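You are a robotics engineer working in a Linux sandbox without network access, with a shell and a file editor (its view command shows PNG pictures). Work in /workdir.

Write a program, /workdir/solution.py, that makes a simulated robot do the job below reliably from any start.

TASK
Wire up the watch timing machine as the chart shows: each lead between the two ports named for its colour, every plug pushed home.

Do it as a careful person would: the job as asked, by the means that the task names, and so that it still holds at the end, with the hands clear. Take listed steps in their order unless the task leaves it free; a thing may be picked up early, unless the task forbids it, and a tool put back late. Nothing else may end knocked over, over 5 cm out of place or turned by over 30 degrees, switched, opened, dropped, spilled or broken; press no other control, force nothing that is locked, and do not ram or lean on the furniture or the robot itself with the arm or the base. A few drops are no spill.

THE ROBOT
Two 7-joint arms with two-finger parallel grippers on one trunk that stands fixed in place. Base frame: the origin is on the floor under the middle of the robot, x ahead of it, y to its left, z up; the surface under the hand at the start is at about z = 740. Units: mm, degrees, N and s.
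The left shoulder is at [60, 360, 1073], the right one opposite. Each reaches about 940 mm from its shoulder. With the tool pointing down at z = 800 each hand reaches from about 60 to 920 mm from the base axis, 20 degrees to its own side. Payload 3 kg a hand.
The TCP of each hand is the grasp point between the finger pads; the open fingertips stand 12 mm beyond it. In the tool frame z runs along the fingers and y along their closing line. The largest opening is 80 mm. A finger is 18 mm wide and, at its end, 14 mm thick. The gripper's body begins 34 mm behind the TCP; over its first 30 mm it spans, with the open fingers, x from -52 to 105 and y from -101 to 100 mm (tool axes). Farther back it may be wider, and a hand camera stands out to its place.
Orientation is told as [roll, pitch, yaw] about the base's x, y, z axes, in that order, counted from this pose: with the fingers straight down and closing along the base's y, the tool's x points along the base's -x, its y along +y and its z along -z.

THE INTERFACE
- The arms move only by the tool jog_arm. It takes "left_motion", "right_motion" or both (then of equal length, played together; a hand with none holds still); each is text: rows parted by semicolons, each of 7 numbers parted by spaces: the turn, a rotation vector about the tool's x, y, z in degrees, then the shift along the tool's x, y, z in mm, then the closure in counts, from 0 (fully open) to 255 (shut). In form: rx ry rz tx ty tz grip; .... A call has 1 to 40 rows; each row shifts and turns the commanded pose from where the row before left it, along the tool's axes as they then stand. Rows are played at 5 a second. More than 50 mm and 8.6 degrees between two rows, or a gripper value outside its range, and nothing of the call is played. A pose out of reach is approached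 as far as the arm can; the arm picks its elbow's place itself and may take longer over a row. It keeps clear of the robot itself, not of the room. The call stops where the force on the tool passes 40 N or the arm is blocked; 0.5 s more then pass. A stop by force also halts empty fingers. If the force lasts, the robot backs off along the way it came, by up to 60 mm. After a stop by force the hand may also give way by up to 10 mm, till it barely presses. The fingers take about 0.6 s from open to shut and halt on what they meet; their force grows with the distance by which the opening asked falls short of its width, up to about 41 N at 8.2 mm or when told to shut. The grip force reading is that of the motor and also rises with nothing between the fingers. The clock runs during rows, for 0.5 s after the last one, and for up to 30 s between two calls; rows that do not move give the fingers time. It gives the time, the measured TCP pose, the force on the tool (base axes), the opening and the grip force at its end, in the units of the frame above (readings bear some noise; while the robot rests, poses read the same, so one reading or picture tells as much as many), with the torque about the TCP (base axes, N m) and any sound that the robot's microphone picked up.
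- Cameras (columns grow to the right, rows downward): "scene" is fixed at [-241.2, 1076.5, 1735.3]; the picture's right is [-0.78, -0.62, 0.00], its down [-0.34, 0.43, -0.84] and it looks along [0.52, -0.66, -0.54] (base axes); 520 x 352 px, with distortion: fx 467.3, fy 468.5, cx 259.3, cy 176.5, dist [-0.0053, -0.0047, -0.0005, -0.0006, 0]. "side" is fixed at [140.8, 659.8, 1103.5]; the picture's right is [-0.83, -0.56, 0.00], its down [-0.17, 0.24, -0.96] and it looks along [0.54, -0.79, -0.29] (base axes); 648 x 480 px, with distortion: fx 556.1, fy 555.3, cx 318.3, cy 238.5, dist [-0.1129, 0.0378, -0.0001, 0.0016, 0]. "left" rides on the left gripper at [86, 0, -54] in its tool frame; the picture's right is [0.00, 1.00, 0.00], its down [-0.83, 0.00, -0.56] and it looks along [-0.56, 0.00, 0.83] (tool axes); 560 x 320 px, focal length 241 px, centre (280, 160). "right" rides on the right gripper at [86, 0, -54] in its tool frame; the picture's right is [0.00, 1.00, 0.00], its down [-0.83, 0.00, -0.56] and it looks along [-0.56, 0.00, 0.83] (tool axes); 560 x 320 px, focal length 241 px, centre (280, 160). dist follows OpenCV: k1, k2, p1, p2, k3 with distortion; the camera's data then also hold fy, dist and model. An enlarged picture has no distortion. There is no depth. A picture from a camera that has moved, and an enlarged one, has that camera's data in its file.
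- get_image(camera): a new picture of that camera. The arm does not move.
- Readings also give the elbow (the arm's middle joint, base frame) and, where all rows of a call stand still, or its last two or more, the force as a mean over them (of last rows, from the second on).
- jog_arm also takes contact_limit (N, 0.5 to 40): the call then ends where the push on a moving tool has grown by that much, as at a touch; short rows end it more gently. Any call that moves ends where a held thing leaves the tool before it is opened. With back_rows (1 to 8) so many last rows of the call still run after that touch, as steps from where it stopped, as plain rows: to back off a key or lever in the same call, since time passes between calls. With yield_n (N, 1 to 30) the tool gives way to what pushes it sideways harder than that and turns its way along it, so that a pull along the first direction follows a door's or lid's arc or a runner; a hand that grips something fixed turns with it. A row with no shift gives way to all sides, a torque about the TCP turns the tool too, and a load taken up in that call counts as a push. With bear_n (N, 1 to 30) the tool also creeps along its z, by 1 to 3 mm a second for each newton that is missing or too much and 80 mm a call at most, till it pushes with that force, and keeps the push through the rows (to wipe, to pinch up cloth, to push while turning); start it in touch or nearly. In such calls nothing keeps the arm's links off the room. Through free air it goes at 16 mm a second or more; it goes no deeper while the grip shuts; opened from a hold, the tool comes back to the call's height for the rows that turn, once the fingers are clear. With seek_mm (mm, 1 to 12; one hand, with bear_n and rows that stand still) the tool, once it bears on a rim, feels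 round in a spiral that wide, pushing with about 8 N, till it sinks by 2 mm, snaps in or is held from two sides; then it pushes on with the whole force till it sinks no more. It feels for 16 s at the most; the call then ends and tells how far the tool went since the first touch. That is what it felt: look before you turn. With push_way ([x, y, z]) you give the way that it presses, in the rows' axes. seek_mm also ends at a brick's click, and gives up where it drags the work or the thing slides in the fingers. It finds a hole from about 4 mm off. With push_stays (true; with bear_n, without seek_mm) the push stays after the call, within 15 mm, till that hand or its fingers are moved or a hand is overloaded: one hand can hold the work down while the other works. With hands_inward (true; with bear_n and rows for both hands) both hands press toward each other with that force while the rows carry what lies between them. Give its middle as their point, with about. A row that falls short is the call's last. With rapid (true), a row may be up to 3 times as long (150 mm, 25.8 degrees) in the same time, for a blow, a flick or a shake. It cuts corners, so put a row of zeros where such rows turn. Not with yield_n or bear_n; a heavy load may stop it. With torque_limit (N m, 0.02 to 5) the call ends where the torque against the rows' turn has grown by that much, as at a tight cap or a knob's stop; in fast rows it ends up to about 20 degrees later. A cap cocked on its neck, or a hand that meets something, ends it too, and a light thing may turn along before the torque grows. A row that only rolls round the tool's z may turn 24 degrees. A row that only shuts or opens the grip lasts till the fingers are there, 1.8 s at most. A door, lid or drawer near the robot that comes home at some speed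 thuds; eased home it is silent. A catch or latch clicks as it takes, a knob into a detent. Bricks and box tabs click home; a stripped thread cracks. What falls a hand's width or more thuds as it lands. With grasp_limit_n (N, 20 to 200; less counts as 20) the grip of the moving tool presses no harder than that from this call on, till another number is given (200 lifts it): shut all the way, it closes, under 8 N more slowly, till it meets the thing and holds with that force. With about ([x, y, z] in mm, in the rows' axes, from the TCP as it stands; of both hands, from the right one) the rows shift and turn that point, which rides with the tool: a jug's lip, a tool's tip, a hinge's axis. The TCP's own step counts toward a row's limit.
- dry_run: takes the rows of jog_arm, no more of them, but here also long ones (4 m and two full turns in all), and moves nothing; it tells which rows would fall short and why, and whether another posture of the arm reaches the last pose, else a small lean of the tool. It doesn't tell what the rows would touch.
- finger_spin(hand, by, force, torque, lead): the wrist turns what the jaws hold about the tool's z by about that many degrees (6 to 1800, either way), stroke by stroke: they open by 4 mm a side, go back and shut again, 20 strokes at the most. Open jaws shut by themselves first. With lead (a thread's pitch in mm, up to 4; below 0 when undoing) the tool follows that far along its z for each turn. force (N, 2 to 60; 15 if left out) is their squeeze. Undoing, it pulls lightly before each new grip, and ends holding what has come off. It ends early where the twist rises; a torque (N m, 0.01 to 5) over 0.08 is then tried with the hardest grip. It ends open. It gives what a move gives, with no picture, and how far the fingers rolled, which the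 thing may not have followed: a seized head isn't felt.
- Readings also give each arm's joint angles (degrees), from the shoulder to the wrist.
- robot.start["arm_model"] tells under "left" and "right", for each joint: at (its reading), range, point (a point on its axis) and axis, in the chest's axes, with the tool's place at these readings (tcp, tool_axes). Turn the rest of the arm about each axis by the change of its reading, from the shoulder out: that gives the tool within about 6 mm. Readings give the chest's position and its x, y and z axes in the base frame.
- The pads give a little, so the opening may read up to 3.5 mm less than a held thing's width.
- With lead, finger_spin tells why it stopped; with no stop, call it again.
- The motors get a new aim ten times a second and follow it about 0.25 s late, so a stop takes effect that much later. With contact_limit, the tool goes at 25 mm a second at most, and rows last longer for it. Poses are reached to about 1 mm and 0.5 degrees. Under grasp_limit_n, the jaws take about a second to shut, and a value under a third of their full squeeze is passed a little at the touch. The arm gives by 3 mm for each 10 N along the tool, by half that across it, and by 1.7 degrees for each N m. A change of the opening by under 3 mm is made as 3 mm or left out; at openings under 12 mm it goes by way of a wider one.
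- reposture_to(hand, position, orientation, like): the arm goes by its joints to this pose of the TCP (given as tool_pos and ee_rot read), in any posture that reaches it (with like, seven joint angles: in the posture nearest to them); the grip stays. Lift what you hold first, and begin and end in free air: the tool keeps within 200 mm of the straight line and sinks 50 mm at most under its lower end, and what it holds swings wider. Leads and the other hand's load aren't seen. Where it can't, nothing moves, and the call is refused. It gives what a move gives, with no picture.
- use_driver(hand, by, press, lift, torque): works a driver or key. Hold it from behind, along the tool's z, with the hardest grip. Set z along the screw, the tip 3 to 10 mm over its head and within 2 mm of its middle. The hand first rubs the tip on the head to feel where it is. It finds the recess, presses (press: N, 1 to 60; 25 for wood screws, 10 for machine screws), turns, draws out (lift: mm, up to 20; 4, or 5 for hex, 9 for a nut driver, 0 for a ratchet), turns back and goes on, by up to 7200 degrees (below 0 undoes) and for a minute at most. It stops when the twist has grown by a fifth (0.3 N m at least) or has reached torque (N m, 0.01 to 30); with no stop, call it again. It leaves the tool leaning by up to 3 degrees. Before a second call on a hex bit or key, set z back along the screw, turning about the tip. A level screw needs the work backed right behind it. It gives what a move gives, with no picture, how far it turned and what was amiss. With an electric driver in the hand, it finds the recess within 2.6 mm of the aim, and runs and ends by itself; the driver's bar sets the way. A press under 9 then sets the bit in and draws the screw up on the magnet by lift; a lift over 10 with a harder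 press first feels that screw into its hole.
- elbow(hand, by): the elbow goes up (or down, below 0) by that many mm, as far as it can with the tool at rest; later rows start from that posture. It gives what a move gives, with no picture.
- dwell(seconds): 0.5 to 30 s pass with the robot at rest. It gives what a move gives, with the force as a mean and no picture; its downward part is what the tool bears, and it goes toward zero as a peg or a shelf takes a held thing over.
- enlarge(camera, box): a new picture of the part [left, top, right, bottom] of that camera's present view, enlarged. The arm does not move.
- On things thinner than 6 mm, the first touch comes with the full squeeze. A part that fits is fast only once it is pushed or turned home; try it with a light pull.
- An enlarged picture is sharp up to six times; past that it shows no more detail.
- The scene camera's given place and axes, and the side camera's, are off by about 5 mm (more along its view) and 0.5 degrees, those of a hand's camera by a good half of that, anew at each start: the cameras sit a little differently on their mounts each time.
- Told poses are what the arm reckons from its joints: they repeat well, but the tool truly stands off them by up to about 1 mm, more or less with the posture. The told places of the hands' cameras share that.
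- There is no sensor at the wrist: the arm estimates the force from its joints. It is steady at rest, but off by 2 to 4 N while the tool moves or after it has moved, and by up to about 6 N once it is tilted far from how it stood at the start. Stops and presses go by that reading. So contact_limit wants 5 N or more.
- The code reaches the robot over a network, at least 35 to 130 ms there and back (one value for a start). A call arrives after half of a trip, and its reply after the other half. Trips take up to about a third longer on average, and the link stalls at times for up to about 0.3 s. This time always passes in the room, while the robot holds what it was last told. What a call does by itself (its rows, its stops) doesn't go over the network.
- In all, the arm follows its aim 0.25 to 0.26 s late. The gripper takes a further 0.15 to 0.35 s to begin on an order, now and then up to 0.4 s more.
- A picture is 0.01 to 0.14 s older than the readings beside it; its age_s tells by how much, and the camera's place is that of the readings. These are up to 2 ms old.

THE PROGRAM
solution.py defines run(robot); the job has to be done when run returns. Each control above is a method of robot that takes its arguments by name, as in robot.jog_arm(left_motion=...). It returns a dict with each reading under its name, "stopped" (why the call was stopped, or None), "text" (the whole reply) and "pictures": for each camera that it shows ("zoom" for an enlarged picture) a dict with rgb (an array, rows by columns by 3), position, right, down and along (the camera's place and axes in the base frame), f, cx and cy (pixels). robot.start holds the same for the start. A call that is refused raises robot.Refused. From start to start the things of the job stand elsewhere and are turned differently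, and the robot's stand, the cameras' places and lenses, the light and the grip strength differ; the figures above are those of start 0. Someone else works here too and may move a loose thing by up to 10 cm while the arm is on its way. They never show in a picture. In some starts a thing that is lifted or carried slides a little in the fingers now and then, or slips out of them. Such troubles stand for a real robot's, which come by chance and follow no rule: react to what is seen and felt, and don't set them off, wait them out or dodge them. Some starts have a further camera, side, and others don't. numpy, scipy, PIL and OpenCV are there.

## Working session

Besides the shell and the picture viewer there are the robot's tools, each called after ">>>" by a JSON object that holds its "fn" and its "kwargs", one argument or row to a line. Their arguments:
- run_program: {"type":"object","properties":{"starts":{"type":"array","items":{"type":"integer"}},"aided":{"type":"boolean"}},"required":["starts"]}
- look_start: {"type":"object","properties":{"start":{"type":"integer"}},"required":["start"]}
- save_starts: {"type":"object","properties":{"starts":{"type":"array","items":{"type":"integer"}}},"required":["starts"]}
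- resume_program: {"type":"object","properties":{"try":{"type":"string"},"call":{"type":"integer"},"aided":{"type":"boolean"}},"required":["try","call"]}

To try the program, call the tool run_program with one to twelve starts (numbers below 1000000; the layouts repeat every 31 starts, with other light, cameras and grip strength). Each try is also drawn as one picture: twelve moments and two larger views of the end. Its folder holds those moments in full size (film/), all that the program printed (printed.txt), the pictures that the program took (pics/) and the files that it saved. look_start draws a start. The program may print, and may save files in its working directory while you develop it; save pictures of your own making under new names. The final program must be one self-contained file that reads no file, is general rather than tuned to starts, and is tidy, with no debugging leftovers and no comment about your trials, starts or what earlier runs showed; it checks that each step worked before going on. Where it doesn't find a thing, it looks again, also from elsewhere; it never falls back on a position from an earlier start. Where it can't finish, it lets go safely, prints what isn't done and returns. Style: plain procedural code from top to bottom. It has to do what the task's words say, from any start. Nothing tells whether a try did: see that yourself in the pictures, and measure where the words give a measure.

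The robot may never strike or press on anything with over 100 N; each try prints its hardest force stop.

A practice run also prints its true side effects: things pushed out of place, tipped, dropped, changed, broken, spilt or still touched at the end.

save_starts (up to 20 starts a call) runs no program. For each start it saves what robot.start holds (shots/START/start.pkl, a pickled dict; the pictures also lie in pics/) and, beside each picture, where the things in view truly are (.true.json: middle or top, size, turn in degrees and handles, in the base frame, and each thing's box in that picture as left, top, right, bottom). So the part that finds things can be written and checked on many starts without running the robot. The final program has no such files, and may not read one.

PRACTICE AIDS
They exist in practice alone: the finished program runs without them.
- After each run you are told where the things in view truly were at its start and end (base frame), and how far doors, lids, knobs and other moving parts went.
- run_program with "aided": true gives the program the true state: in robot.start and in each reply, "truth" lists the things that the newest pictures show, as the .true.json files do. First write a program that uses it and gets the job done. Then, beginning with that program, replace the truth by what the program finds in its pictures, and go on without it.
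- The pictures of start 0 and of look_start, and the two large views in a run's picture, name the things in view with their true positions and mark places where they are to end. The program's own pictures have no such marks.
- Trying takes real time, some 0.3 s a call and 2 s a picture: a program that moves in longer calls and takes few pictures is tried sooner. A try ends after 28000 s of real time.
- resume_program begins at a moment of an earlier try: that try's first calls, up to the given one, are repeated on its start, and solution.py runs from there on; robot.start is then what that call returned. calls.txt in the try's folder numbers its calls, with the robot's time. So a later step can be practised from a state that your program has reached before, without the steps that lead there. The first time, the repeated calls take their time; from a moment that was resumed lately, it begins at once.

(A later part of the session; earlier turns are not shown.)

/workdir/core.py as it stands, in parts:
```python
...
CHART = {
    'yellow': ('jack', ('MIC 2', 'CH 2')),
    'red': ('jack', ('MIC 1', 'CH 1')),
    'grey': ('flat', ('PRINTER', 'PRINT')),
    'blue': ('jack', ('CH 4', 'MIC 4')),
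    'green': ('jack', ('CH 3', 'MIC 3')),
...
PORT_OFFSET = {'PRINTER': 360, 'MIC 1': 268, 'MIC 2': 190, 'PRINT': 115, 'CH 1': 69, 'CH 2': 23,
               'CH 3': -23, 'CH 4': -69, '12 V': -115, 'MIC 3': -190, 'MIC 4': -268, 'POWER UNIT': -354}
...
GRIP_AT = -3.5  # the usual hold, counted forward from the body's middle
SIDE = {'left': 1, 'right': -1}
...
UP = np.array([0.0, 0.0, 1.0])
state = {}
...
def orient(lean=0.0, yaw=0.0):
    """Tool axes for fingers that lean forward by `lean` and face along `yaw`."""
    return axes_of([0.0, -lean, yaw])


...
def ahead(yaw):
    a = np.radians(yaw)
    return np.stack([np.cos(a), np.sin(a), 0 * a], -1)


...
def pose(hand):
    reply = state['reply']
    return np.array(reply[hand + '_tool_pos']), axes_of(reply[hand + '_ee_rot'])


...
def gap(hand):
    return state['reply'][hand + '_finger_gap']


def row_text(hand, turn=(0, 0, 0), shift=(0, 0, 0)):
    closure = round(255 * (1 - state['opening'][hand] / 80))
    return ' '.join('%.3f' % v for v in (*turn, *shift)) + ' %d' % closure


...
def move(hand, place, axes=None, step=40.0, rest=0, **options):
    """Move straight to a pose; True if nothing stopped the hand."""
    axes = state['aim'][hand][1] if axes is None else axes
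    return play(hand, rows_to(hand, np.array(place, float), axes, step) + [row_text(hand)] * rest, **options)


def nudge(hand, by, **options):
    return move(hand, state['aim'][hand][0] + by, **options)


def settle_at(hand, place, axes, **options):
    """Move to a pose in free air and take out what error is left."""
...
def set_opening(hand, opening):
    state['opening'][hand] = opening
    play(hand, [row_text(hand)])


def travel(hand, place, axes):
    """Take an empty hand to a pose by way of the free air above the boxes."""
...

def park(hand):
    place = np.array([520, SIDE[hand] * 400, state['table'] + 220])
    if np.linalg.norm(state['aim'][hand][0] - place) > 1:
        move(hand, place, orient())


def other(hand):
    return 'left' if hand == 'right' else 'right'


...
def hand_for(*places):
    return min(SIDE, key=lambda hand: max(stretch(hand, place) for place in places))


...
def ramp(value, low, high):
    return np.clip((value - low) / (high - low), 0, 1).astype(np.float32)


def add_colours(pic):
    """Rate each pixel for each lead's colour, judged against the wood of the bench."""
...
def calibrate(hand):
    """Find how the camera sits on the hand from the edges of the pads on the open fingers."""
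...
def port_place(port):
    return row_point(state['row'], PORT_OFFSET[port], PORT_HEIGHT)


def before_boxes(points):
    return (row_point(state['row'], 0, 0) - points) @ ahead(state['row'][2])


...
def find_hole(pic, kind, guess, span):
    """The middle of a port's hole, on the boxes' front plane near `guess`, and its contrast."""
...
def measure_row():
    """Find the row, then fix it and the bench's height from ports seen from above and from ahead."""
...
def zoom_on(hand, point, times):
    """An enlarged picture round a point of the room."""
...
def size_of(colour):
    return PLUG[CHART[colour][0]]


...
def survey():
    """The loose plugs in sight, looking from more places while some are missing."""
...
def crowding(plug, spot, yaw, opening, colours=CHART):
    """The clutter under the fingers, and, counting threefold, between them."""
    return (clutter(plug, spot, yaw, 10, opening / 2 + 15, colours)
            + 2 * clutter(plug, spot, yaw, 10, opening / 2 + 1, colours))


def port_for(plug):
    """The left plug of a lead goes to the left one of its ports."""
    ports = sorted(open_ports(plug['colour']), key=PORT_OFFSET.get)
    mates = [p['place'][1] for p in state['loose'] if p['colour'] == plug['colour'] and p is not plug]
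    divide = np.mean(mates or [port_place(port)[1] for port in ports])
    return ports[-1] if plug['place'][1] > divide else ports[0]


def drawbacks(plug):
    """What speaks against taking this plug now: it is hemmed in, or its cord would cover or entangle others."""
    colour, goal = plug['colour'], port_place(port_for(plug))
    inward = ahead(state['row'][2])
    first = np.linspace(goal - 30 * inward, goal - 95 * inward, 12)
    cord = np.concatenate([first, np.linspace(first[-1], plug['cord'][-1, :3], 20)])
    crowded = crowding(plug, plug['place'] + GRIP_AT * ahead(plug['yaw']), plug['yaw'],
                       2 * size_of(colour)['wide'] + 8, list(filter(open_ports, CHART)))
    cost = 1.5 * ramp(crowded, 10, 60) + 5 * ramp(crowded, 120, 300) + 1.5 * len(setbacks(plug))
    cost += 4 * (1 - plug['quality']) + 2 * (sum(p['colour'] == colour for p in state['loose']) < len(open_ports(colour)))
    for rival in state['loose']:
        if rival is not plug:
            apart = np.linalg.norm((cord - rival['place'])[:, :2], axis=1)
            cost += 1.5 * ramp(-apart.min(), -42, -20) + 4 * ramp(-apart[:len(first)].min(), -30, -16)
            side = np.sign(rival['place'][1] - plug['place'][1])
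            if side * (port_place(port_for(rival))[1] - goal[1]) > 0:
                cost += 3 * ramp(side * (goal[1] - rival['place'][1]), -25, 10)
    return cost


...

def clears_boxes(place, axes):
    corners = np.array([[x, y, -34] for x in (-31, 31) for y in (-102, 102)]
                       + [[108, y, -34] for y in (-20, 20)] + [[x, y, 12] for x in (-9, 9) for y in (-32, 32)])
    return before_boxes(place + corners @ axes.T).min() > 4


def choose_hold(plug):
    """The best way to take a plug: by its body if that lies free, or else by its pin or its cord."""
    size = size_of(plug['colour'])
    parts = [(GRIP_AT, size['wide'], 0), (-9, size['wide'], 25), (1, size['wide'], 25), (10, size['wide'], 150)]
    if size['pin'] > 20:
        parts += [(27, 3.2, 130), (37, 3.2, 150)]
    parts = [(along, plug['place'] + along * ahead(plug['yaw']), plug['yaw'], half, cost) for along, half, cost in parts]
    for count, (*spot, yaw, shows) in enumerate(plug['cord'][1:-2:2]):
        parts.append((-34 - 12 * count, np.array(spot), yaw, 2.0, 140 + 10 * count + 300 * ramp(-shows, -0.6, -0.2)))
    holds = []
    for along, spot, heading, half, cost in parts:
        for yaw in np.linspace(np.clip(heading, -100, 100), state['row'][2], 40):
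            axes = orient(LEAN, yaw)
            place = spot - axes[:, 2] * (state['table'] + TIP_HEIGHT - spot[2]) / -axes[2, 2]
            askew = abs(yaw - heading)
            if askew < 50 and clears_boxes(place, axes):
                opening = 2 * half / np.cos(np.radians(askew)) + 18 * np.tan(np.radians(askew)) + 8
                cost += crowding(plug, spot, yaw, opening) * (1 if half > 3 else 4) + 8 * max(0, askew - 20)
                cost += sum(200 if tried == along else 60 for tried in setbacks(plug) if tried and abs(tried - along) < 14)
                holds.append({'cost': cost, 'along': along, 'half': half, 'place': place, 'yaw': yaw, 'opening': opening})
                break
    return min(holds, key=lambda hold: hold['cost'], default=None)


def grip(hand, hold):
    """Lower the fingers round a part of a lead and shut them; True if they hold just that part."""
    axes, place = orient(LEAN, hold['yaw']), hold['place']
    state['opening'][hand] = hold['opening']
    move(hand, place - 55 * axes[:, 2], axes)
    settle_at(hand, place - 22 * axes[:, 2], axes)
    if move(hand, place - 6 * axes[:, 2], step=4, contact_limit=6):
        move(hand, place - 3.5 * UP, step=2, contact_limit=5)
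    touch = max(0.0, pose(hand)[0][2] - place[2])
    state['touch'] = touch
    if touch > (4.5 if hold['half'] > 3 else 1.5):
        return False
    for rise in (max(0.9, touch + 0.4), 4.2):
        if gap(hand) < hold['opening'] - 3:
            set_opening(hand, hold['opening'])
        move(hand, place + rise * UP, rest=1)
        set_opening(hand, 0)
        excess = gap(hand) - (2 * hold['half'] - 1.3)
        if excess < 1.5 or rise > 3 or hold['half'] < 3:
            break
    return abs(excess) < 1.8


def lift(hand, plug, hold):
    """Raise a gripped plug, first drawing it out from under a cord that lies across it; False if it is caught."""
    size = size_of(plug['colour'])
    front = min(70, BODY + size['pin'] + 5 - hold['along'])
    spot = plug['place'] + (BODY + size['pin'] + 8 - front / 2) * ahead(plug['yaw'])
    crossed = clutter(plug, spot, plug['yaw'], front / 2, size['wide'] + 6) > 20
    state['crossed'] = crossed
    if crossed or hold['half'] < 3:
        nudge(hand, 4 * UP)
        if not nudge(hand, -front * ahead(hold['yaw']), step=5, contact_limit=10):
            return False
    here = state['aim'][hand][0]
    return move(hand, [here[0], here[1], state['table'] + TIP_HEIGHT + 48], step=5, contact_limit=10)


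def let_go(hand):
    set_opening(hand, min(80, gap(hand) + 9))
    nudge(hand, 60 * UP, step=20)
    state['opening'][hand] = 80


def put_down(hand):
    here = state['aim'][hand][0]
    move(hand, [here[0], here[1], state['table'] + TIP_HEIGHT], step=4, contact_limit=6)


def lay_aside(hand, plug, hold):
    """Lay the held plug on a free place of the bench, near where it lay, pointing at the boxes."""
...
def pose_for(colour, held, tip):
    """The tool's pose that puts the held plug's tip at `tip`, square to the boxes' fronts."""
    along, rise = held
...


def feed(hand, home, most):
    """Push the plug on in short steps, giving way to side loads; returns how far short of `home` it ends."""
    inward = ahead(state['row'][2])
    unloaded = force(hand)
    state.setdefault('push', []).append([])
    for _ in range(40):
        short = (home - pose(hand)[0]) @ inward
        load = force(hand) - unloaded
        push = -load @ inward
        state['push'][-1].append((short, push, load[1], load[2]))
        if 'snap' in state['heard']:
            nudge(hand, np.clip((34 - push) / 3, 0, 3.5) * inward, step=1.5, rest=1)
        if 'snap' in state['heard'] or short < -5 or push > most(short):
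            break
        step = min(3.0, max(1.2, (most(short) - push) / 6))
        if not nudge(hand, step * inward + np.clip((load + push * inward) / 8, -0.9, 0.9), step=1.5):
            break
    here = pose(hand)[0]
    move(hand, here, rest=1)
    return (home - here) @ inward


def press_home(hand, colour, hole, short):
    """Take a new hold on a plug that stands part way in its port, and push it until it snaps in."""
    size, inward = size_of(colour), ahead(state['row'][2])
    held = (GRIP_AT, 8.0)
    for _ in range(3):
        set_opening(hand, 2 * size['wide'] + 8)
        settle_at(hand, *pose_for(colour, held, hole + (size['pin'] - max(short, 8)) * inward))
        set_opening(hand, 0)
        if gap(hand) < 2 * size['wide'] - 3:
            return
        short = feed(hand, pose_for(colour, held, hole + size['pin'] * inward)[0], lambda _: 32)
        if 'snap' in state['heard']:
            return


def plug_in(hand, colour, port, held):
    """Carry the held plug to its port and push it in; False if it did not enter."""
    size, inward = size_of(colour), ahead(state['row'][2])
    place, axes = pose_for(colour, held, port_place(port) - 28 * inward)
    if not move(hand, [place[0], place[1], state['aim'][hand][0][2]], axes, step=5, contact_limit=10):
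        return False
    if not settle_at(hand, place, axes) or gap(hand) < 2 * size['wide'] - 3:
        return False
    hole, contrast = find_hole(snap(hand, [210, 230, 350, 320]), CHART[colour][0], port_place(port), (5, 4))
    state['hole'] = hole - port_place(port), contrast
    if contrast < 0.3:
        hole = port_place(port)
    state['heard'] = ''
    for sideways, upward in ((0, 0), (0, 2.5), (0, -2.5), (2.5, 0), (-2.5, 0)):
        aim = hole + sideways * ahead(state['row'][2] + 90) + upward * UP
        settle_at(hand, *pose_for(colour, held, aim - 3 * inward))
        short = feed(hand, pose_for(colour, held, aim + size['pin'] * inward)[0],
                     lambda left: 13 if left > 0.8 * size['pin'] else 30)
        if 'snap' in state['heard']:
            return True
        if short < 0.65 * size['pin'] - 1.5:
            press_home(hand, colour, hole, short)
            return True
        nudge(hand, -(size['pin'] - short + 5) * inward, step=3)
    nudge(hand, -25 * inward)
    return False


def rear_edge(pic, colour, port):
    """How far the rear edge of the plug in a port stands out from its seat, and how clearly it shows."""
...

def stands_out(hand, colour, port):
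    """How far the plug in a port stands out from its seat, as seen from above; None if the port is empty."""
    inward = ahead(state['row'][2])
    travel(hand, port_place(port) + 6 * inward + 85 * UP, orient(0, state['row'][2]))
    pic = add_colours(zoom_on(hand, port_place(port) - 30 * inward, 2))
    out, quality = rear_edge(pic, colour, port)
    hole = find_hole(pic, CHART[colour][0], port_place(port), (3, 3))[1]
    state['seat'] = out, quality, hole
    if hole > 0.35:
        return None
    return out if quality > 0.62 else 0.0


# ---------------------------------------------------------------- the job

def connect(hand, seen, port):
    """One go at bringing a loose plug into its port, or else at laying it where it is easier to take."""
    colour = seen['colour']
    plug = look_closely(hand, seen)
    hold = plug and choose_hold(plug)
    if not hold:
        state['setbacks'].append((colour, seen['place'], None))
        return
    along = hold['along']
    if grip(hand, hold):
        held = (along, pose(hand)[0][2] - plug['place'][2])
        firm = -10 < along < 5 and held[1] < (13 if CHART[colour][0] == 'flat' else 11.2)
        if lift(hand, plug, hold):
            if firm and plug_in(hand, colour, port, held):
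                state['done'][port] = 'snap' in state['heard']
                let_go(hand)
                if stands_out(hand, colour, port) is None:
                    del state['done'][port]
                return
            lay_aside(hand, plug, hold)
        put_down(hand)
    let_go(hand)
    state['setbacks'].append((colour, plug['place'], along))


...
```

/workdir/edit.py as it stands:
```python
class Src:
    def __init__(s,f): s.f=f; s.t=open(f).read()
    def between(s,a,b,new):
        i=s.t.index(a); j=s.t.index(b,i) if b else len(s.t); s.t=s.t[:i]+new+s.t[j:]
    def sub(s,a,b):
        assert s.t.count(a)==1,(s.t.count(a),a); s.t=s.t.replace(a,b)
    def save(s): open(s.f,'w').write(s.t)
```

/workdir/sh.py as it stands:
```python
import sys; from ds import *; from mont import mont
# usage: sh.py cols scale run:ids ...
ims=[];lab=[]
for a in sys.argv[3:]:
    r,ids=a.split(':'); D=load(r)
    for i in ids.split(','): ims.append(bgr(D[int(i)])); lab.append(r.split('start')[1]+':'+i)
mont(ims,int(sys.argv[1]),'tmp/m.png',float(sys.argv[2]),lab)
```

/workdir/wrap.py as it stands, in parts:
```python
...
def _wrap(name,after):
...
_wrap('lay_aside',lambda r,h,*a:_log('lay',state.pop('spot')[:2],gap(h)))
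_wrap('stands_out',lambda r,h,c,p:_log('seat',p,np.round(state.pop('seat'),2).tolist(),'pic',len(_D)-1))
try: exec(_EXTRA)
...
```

```bash
cd /workdir && ls runs/017_start17 runs/017_start17/film; python3 summ.py 017 17; tail -30 runs/017_start17/log.txt | cut -c1-230
```

```text
runs/017_start17:
calls.txt
data.pkl
film
film.png
log.txt
pics
printed.txt
solution.py

runs/017_start17/film:
00_0s.png
01_35s.png
02_72s.png
03_109s.png
04_154s.png
05_217s.png
06_269s.png
07_372s.png
08_513s.png
09_632s.png
10_738s.png
11_829s.png
## 017_start17 goes 12 maxF 33 err [1.  0.4] cal ['0.82', '0.72'] regrips 2 [694 829s] END done 12 real 1210
   @430 blue MIC 4 [616 -213] 8 q0.94 #69 | r 9 q0.86 clut 31.0 #71 | grip True -3.5 cost 49 yaw 9 open 22 touch 2.4 gap 12.2 | press_home blue | in True nosnap rise 9.2  (s2.4 max30) (s6.2 max32) (s4.6 max32) (s5.8 max33) inhand ([2.3, 0.1, -1.2]), -1.0, 89) gap 12.2 #72
[577 695s] close r [ 636.1 -176.9] 62 q1.00 clut 0.0 pic 83 err (array([-0.4,  1. ,  0.7]), 0, 90)
[583 704s] grip True along -3.5 cost 0 yaw 62 open 22 touch 0.0 gap 12.6
[607 734s] plug_in True SNAP rise 8.2 hole (array([-0.4, -1.2]), 0.88) (n15 s-1.2 max14 y0 z2) inhand (array([-1.2,  0.2, -0.3]), 0.0, 90) gap 12.2 pic 84
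[612 740s] seat CH 4 [-1.5, 1.0, 0.03] pic 85
[616 745s] seat POWER UNIT [-1.31, 0.99, 0.02] pic 86
[620 749s] seat MIC 4 [1.31, 0.96, 0.06] pic 87
[630 760s] press_home blue snap
[635 766s] seat MIC 3 [-1.62, 0.99, -0.01] pic 88
[637 767s] seat 12 V [-1.12, 0.99, 0.1] pic 89
[639 768s] seat CH 4 [-1.56, 1.0, 0.03] pic 90
[641 770s] seat CH 3 [-1.56, 0.99, 0.05] pic 91
[643 771s] seat CH 2 [-1.06, 0.99, 0.01] pic 92
[648 781s] seat CH 1 [-1.75, 1.0, 0.02] pic 93
[650 782s] seat PRINT [-2.62, 0.93, -0.01] pic 94
[652 784s] seat MIC 2 [-1.5, 1.0, -0.02] pic 95
[656 788s] seat MIC 1 [-1.5, 1.0, -0.02] pic 96
[658 789s] seat PRINTER [-0.81, 1.0, 0.02] pic 97
[661 794s] seat POWER UNIT [-1.25, 0.99, 0.07] pic 98
[665 798s] seat MIC 4 [-1.56, 0.87, -0.01] pic 99
[667 799s] seat MIC 3 [-1.5, 1.0, 0.0] pic 100
[671 803s] seat 12 V [-0.56, 0.99, 0.09] pic 101
[673 805s] seat CH 4 [-1.69, 0.99, 0.02] pic 102
[675 806s] seat CH 3 [-1.44, 1.0, 0.04] pic 103
[677 808s] seat CH 2 [-1.06, 0.99, -0.01] pic 104
[681 815s] seat CH 1 [-1.94, 1.0, 0.02] pic 105
[683 817s] seat PRINT [-2.19, 0.94, -0.0] pic 106
[686 819s] seat MIC 2 [-1.69, 1.0, -0.02] pic 107
[690 823s] seat MIC 1 [-1.56, 1.0, -0.02] pic 108
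[693 826s] seat PRINTER [-1.0, 1.0, 0.02] pic 109
[694 829s] END done 12 real 1210
```

View /workdir/runs/017_start17/film.png

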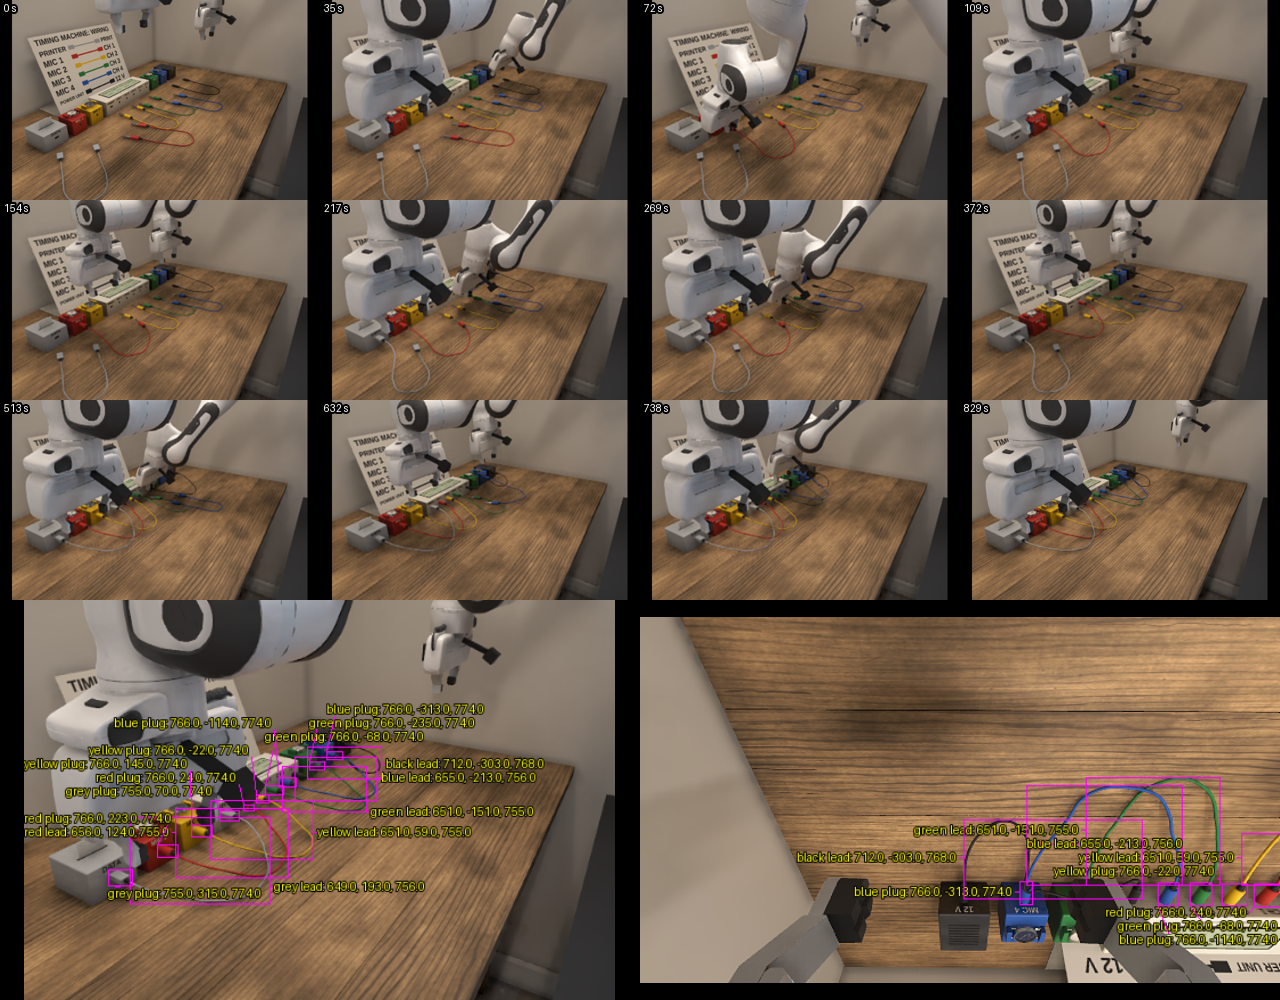

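```bash
cd /workdir && python3 sh.py 3 0.9 017_start17:71,72,73,87,99,81
```

```text
(no output)
```

View /workdir/tmp/m.png

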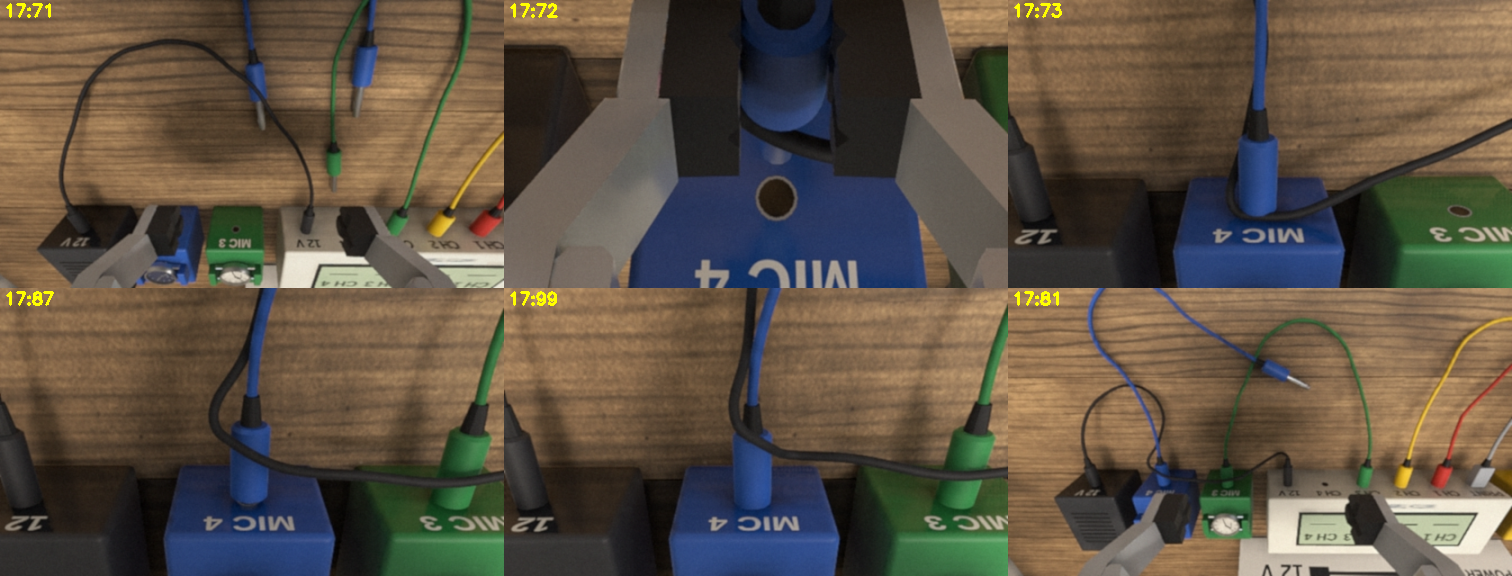

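```bash
cd /workdir && python3 summ.py 017 6; grep -n -B3 -A8 "passed" runs/017_start6/log.txt | cut -c1-200 | head -40; grep -n "row" runs/017_start6/log.txt | head -3
```

```text
## 017_start6 goes 16 maxF 27 err [1.2 0.8] cal ['0.85', '0.78'] regrips 0 [695 895s] END done 12 real 1359
   @370 grey PRINT [736 259] 31 q0.79 #56 | l 26 q1.00 clut 0.0 #59 | grip False -3.5 cost 0 yaw 6 open 32 touch 11.8 gap 31.9
   @428 grey PRINT [735 259] 24 q0.79 #66 | l 26 q1.00 clut 0.0 #69 | STOP settle_at:133 the force on the tool passed its limit at 40 | grip False -9 cost 85 yaw 9 open 31 touch 33.0 gap 31.0
   @443 grey PRINT [736 259] 31 q0.78 #70 | l 27 q1.00 clut 0.0 #73 | grip True -34 cost 140 yaw 24 open 12 touch 0.6 gap 1.9 | lay [659.6 258.9] 1.9
   @590 blue MIC 4 [609 -195] 124 q0.75 #93 | r -51 q0.77 clut 217.0 #95 | grip True 37 cost 176 yaw -51 open 14 touch 3.4 gap 4.7 | lay [675.3 -151. ] 4.7
49-[420 532s] seat PRINTER [-0.25, 1.0, 0.02] pic 65
50-[428 544s] === choose grey PRINT [735.6 259.7] 24 q0.79 of 4 / 4 pic 66
51-[431 546s] close l [735.5 259.1] 26 q1.00 clut 0.0 pic 69 err (array([ 1.5,  1.1, -0.1]), 0, 90)
52:[433 548s] STOP settle_at:133  the force on the tool passed its limit at 40
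53-[434 550s] grip False along -9 cost 85 yaw 9 open 31 touch 33.0 gap 31.0
54-[443 562s] === choose grey PRINT [736.2 259.5] 31 q0.78 of 4 / 4 pic 70
55-[448 566s] close l [735.6 258.7] 27 q1.00 clut 0.0 pic 73 err (array([ 1.6,  0.7, -0.1]), 1, 90)
56-[455 576s] grip True along -34 cost 140 yaw 24 open 12 touch 0.6 gap 1.9
57-[460 587s] lay [659.6 258.9] 1.9
58-[472 605s] === choose grey PRINT [696.6 259.9] -1 q0.88 of 4 / 4 pic 74
59-[475 606s] close l [696.1 258.8] 1 q1.00 clut 0.0 pic 77 err (array([ 1.1,  0.8, -0.1]), 1, 90)
60-[481 615s] grip True along -3.5 cost 0 yaw 1 open 25 touch 0.5 gap 16.1
3:[10 11s] row0 (array([771. , -46.2,   0. ]), 1.0)
4:[40 43s] row True [769.5 -44.8  -0.2] 739.9
```

```bash
cd /workdir && python3 sh.py 2 1.3 017_start6:59,69; sed -n 36,48p runs/017_start6/log.txt | cut -c1-200; sed -n 428,436p runs/017_start6/calls.txt | cut -c1-400
```

```text
[317 401s] seat CH 1 [-1.62, 1.0, 0.05] pic 49
[324 412s] === choose green CH 3 [708.6 -71.4] -6 q0.80 of 6 / 6 pic 51
[327 414s] close r [707. -71.] -4 q0.98 clut 0.0 pic 53 err (array([ 0. ,  0.2, -0.1]), 1, 90)
[333 424s] grip True along -3.5 cost 0 yaw -4 open 22 touch 0.5 gap 12.7
[356 451s] plug_in True SNAP rise 7.2 hole (array([-0.4, -0. ]), 0.99) (n15 s-1.8 max14 y-1 z3) inhand (array([-0.2,  0.1, -0.1]), 0.0, 90) gap 12.4 pic 54
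[362 458s] seat CH 3 [-0.75, 0.99, 0.06] pic 55
[370 469s] === choose grey PRINT [736.2 259.3] 31 q0.79 of 5 / 5 pic 56
[373 471s] close l [735.4 258.9] 26 q1.00 clut 0.0 pic 59 err (array([ 1.4,  0.9, -0.1]), 0, 90)
[378 478s] grip False along -3.5 cost 0 yaw 6 open 32 touch 11.8 gap 31.9
[388 493s] === choose grey PRINTER [692.2 357.6] 32 q0.76 of 5 / 5 pic 60
[392 496s] close l [689.2 352.2] 24 q1.00 clut 0.0 pic 63 err (array([ 1.2,  1.2, -0.1]), -2, 90)
[398 505s] grip True along -3.5 cost 0 yaw 24 open 25 touch 0.4 gap 16.1
[415 526s] plug_in True SNAP rise 9.3 hole (array([-0.2, -0.2]), 1.02) (n8 s-0.1 max18 y0 z3) inhand (array([-0.7, -0.1,  0.4]), -1.0, 90) gap 16.1 pic 64
428 544.0 s jog_arm
429 545.8 s jog_arm
430 545.9 s enlarge
431 546.2 s get_image
432 547.9 s jog_arm
433 549.0 s jog_arm
434 549.9 s jog_arm
435 550.9 s jog_arm
436 552.1 s jog_arm
```

View /workdir/tmp/m.png

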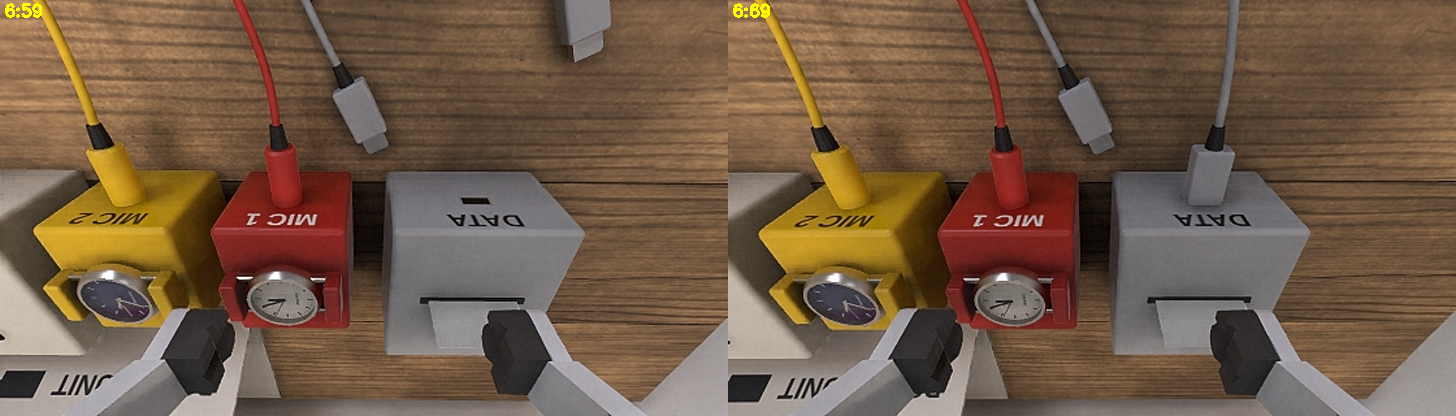

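```bash
cd /workdir && cp core.py core_v3.py && cat > e1.py <<'EOF'
from edit import Src
s=Src('core.py')
s.sub("closure = round(255 * (1 - state['opening'][hand] / 80))","closure = round(255 * (1 - min(state['opening'][hand], 80) / 80))")
s.sub("    set_opening(hand, min(80, gap(hand) + 9))","    set_opening(hand, gap(hand) + 9)")
# expected cord
s.between("def drawbacks(plug):","    crowded = crowding(",'''def cord_to_come(plug):
    """Where a plug's cord will lie once the plug is in its port: points from the port outward."""
    inward, port = ahead(state['row'][2]), port_for(plug)
    start = port_place(port) - 95 * inward
    rest = np.linspace(start, plug['cord'][-1, :3], 20)
    for mate in set(CHART[plug['colour']][1]) & set(state['done']):
        span, turn = port_place(mate) - port_place(port), np.linspace(0, np.pi, 20)[:, None]
        rest = start + span * (1 - np.cos(turn)) / 2 - inward * np.sin(turn) * (220 - np.linalg.norm(span) / 2)
    return np.concatenate([np.linspace(start + 75 * inward, start, 12), rest])


def drawbacks(plug):
    """What speaks against taking this plug now: it is hemmed in, or its cord would cover or entangle others."""
    colour, goal, cord = plug['colour'], port_place(port_for(plug)), cord_to_come(plug)
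''')
s.sub("4 * ramp(-apart[:len(first)].min(), -30, -16)","4 * ramp(-apart[:12].min(), -30, -16)\n            cost += 2 * ramp(-apart[:4].min(), -48, -36)")
s.between("def clears_boxes(","def choose_hold(",'''def has_room(place, axes, opening):
    """Whether the hand, in this pose, keeps off the boxes and off the plugs that sit in them."""
    corners = np.array([[x, y, -34] for x in (-31, 31) for y in (-102, 102)]
                       + [[108, y, -34] for y in (-20, 20)] + [[x, y, 12] for x in (-9, 9) for y in (-32, 32)])
    for port in state['done']:
        seated = (port_place(port) - np.outer([5, 15, 25, 35], ahead(state['row'][2])) - place) @ axes
        if np.any((np.abs(seated[:, 0]) < 17) & (np.abs(seated[:, 1]) < opening / 2 + 29)):
            return False
    return before_boxes(place + corners @ axes.T).min() > 4


''')
s.sub('''            if askew < 50 and clears_boxes(place, axes):
                opening = 2 * half / np.cos(np.radians(askew)) + 18 * np.tan(np.radians(askew)) + 8
''','''            opening = 2 * half / np.cos(np.radians(askew)) + 18 * np.tan(np.radians(askew)) + 8
            if askew < 50 and has_room(place, axes, opening):
''')
s.sub('''    move(hand, place - 55 * axes[:, 2], axes)
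    settle_at(hand, place - 22 * axes[:, 2], axes)
    if move(hand, place - 6 * axes[:, 2], step=4, contact_limit=6):
''','''    travel(hand, place - 55 * axes[:, 2], axes)
    if move(hand, place - 6 * axes[:, 2], step=4, contact_limit=6):
''')
s.sub("front / 2, size['wide'] + 6) > 20","front / 2, size['wide'] + 13) > 25")
s.between("def press_home(","def plug_in(",'''def press_home(hand, colour, hole, short):
    """Take a new hold on a plug that stands part way in its port, and push it; True if it snaps in."""
    size, inward = size_of(colour), ahead(state['row'][2])
    held = (GRIP_AT, 8.0)
    for _ in range(3):
        set_opening(hand, 2 * size['wide'] + 8)
        settle_at(hand, *pose_for(colour, held, hole + (size['pin'] - max(short, 8)) * inward))
        set_opening(hand, 0)
        if gap(hand) < 2 * size['wide'] - 3:
            break
        short = feed(hand, pose_for(colour, held, hole + size['pin'] * inward)[0], lambda _: 32)
        if 'snap' in state['heard']:
            return True
    return False


''')
s.sub("Carry the held plug to its port and push it in; False if it did not enter.","Carry the held plug to its port and push it until it snaps in; if it won't, draw it back and give False.")
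s.sub('''        if 'snap' in state['heard']:
            return True
        if short < 0.65 * size['pin'] - 1.5:
            press_home(hand, colour, hole, short)
            return True
        nudge(hand, -(size['pin'] - short + 5) * inward, step=3)
    nudge(hand, -25 * inward)
''','''        entered = short < 0.65 * size['pin'] - 1.5
        if 'snap' in state['heard'] or entered and press_home(hand, colour, hole, short):
            return True
        nudge(hand, -(size['pin'] + 5 - max(0, short) * (not entered)) * inward, step=3)
        if entered:
            break
    nudge(hand, -25 * inward)
''')
s.between("def stands_out(","# ---------------------------------------------------------------- the job",'''def check_port(hand, colour, port):
    """Look at a port from above and note whether a plug is in it; returns how far that stands out."""
    inward = ahead(state['row'][2])
    travel(hand, port_place(port) + 6 * inward + 85 * UP, orient(0, state['row'][2]))
    pic = add_colours(zoom_on(hand, port_place(port) - 30 * inward, 2))
    out, quality = rear_edge(pic, colour, port)
    hole = find_hole(pic, CHART[colour][0], port_place(port), (3, 3))[1]
    state['seat'] = out, quality, hole
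    if hole > 0.35:
        state['done'].pop(port, None)
    elif quality > 0.62:
        state['done'][port] = out < 0.3 or state['done'].get(port, False) and out < 1.5
    return out if quality > 0.62 else 0.0


''')
s.between("    along = hold['along']\n    if grip(",None,'''    along, offered = hold['along'], False
    if grip(hand, hold):
        held = (along, pose(hand)[0][2] - plug['place'][2])
        firm = -10 < along < 5 and held[1] < (13 if CHART[colour][0] == 'flat' else 11.2)
        lifted = lift(hand, plug, hold)
        offered = lifted and firm
        if offered and plug_in(hand, colour, port, held):
            state['done'][port] = True
        else:
            if lifted:
                lay_aside(hand, plug, hold)
            put_down(hand)
    let_go(hand)
    if offered:
        check_port(hand, colour, port)
    if port not in state['done']:
        state['setbacks'].append((colour, plug['place'], along))


def inspect():
    """Look at every plug that is in a port, and press those again that are not home; True if all were."""
    sound = True
    for port in sorted(state['done'], key=PORT_OFFSET.get):
        colour = next(colour for colour in CHART if port in CHART[colour][1])
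        hand = hand_for(port_place(port))
        park(other(hand))
        out = check_port(hand, colour, port)
        sound = sound and state['done'].get(port, False)
        if port in state['done'] and not state['done'][port]:
            state['heard'] = ''
            state['opening'][hand] = 2 * size_of(colour)['wide'] + 8
            tip = port_place(port) + (size_of(colour)['pin'] - max(out, 8)) * ahead(state['row'][2])
            travel(hand, *pose_for(colour, (GRIP_AT, 8.0), tip + 25 * UP))
            state['done'][port] = press_home(hand, colour, port_place(port), out)
            let_go(hand)
    return sound


def wire_up():
    for hand in SIDE:
        for x in (520, 440, 600):
            park(hand, x)
            if calibrate(hand):
                break
    if not measure_row():
        print('The row of boxes was not found.')
        return
    goes = 0
    for _ in range(4):
        while len(state['done']) < len(PORT_OFFSET) and goes < 50:
            goes += 1
            state['loose'] = survey()
            if not state['loose']:
                break
            plug = min(state['loose'], key=drawbacks)
            port = port_for(plug)
            hand = hand_for(plug['place'], port_place(port))
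            park(other(hand))
            connect(hand, plug, port)
        if inspect():
            break


def run(robot):
    state.update(robot=robot, reply=robot.start, table=740.0, row=np.array([760.0, 0.0, 0.0]), heard='',
                 opening=dict.fromkeys(SIDE, 80.0), mount=dict.fromkeys(SIDE, np.zeros(3)), done={}, setbacks=[])
    state['aim'] = {hand: pose(hand) for hand in SIDE}
    try:
        wire_up()
    except robot.Refused as refusal:
        print('The robot refused a call:', refusal)
        for hand in SIDE:
            state['aim'][hand] = pose(hand)
            if state['opening'][hand] == 0:
                put_down(hand)
                let_go(hand)
    for hand in SIDE:
        park(hand)
    missing = [port for port in PORT_OFFSET if not state['done'].get(port)]
    print('Not done: no plug is home in ' + ', '.join(missing) if missing else 'Every plug is home.')
''')
s.sub('''def park(hand):
    place = np.array([520, SIDE''','''def park(hand, x=520):
    place = np.array([x, SIDE''')
s.save()
w=Src('wrap.py'); w.sub("_wrap('stands_out'","_wrap('check_port'"); w.save()
EOF
python3 e1.py && cat core.py wrap.py > solution.py && python3 -c "import ast;ast.parse(open('solution.py').read())" && grep -n "stands_out\|clears_boxes" core.py
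```

```text
(no output)
```

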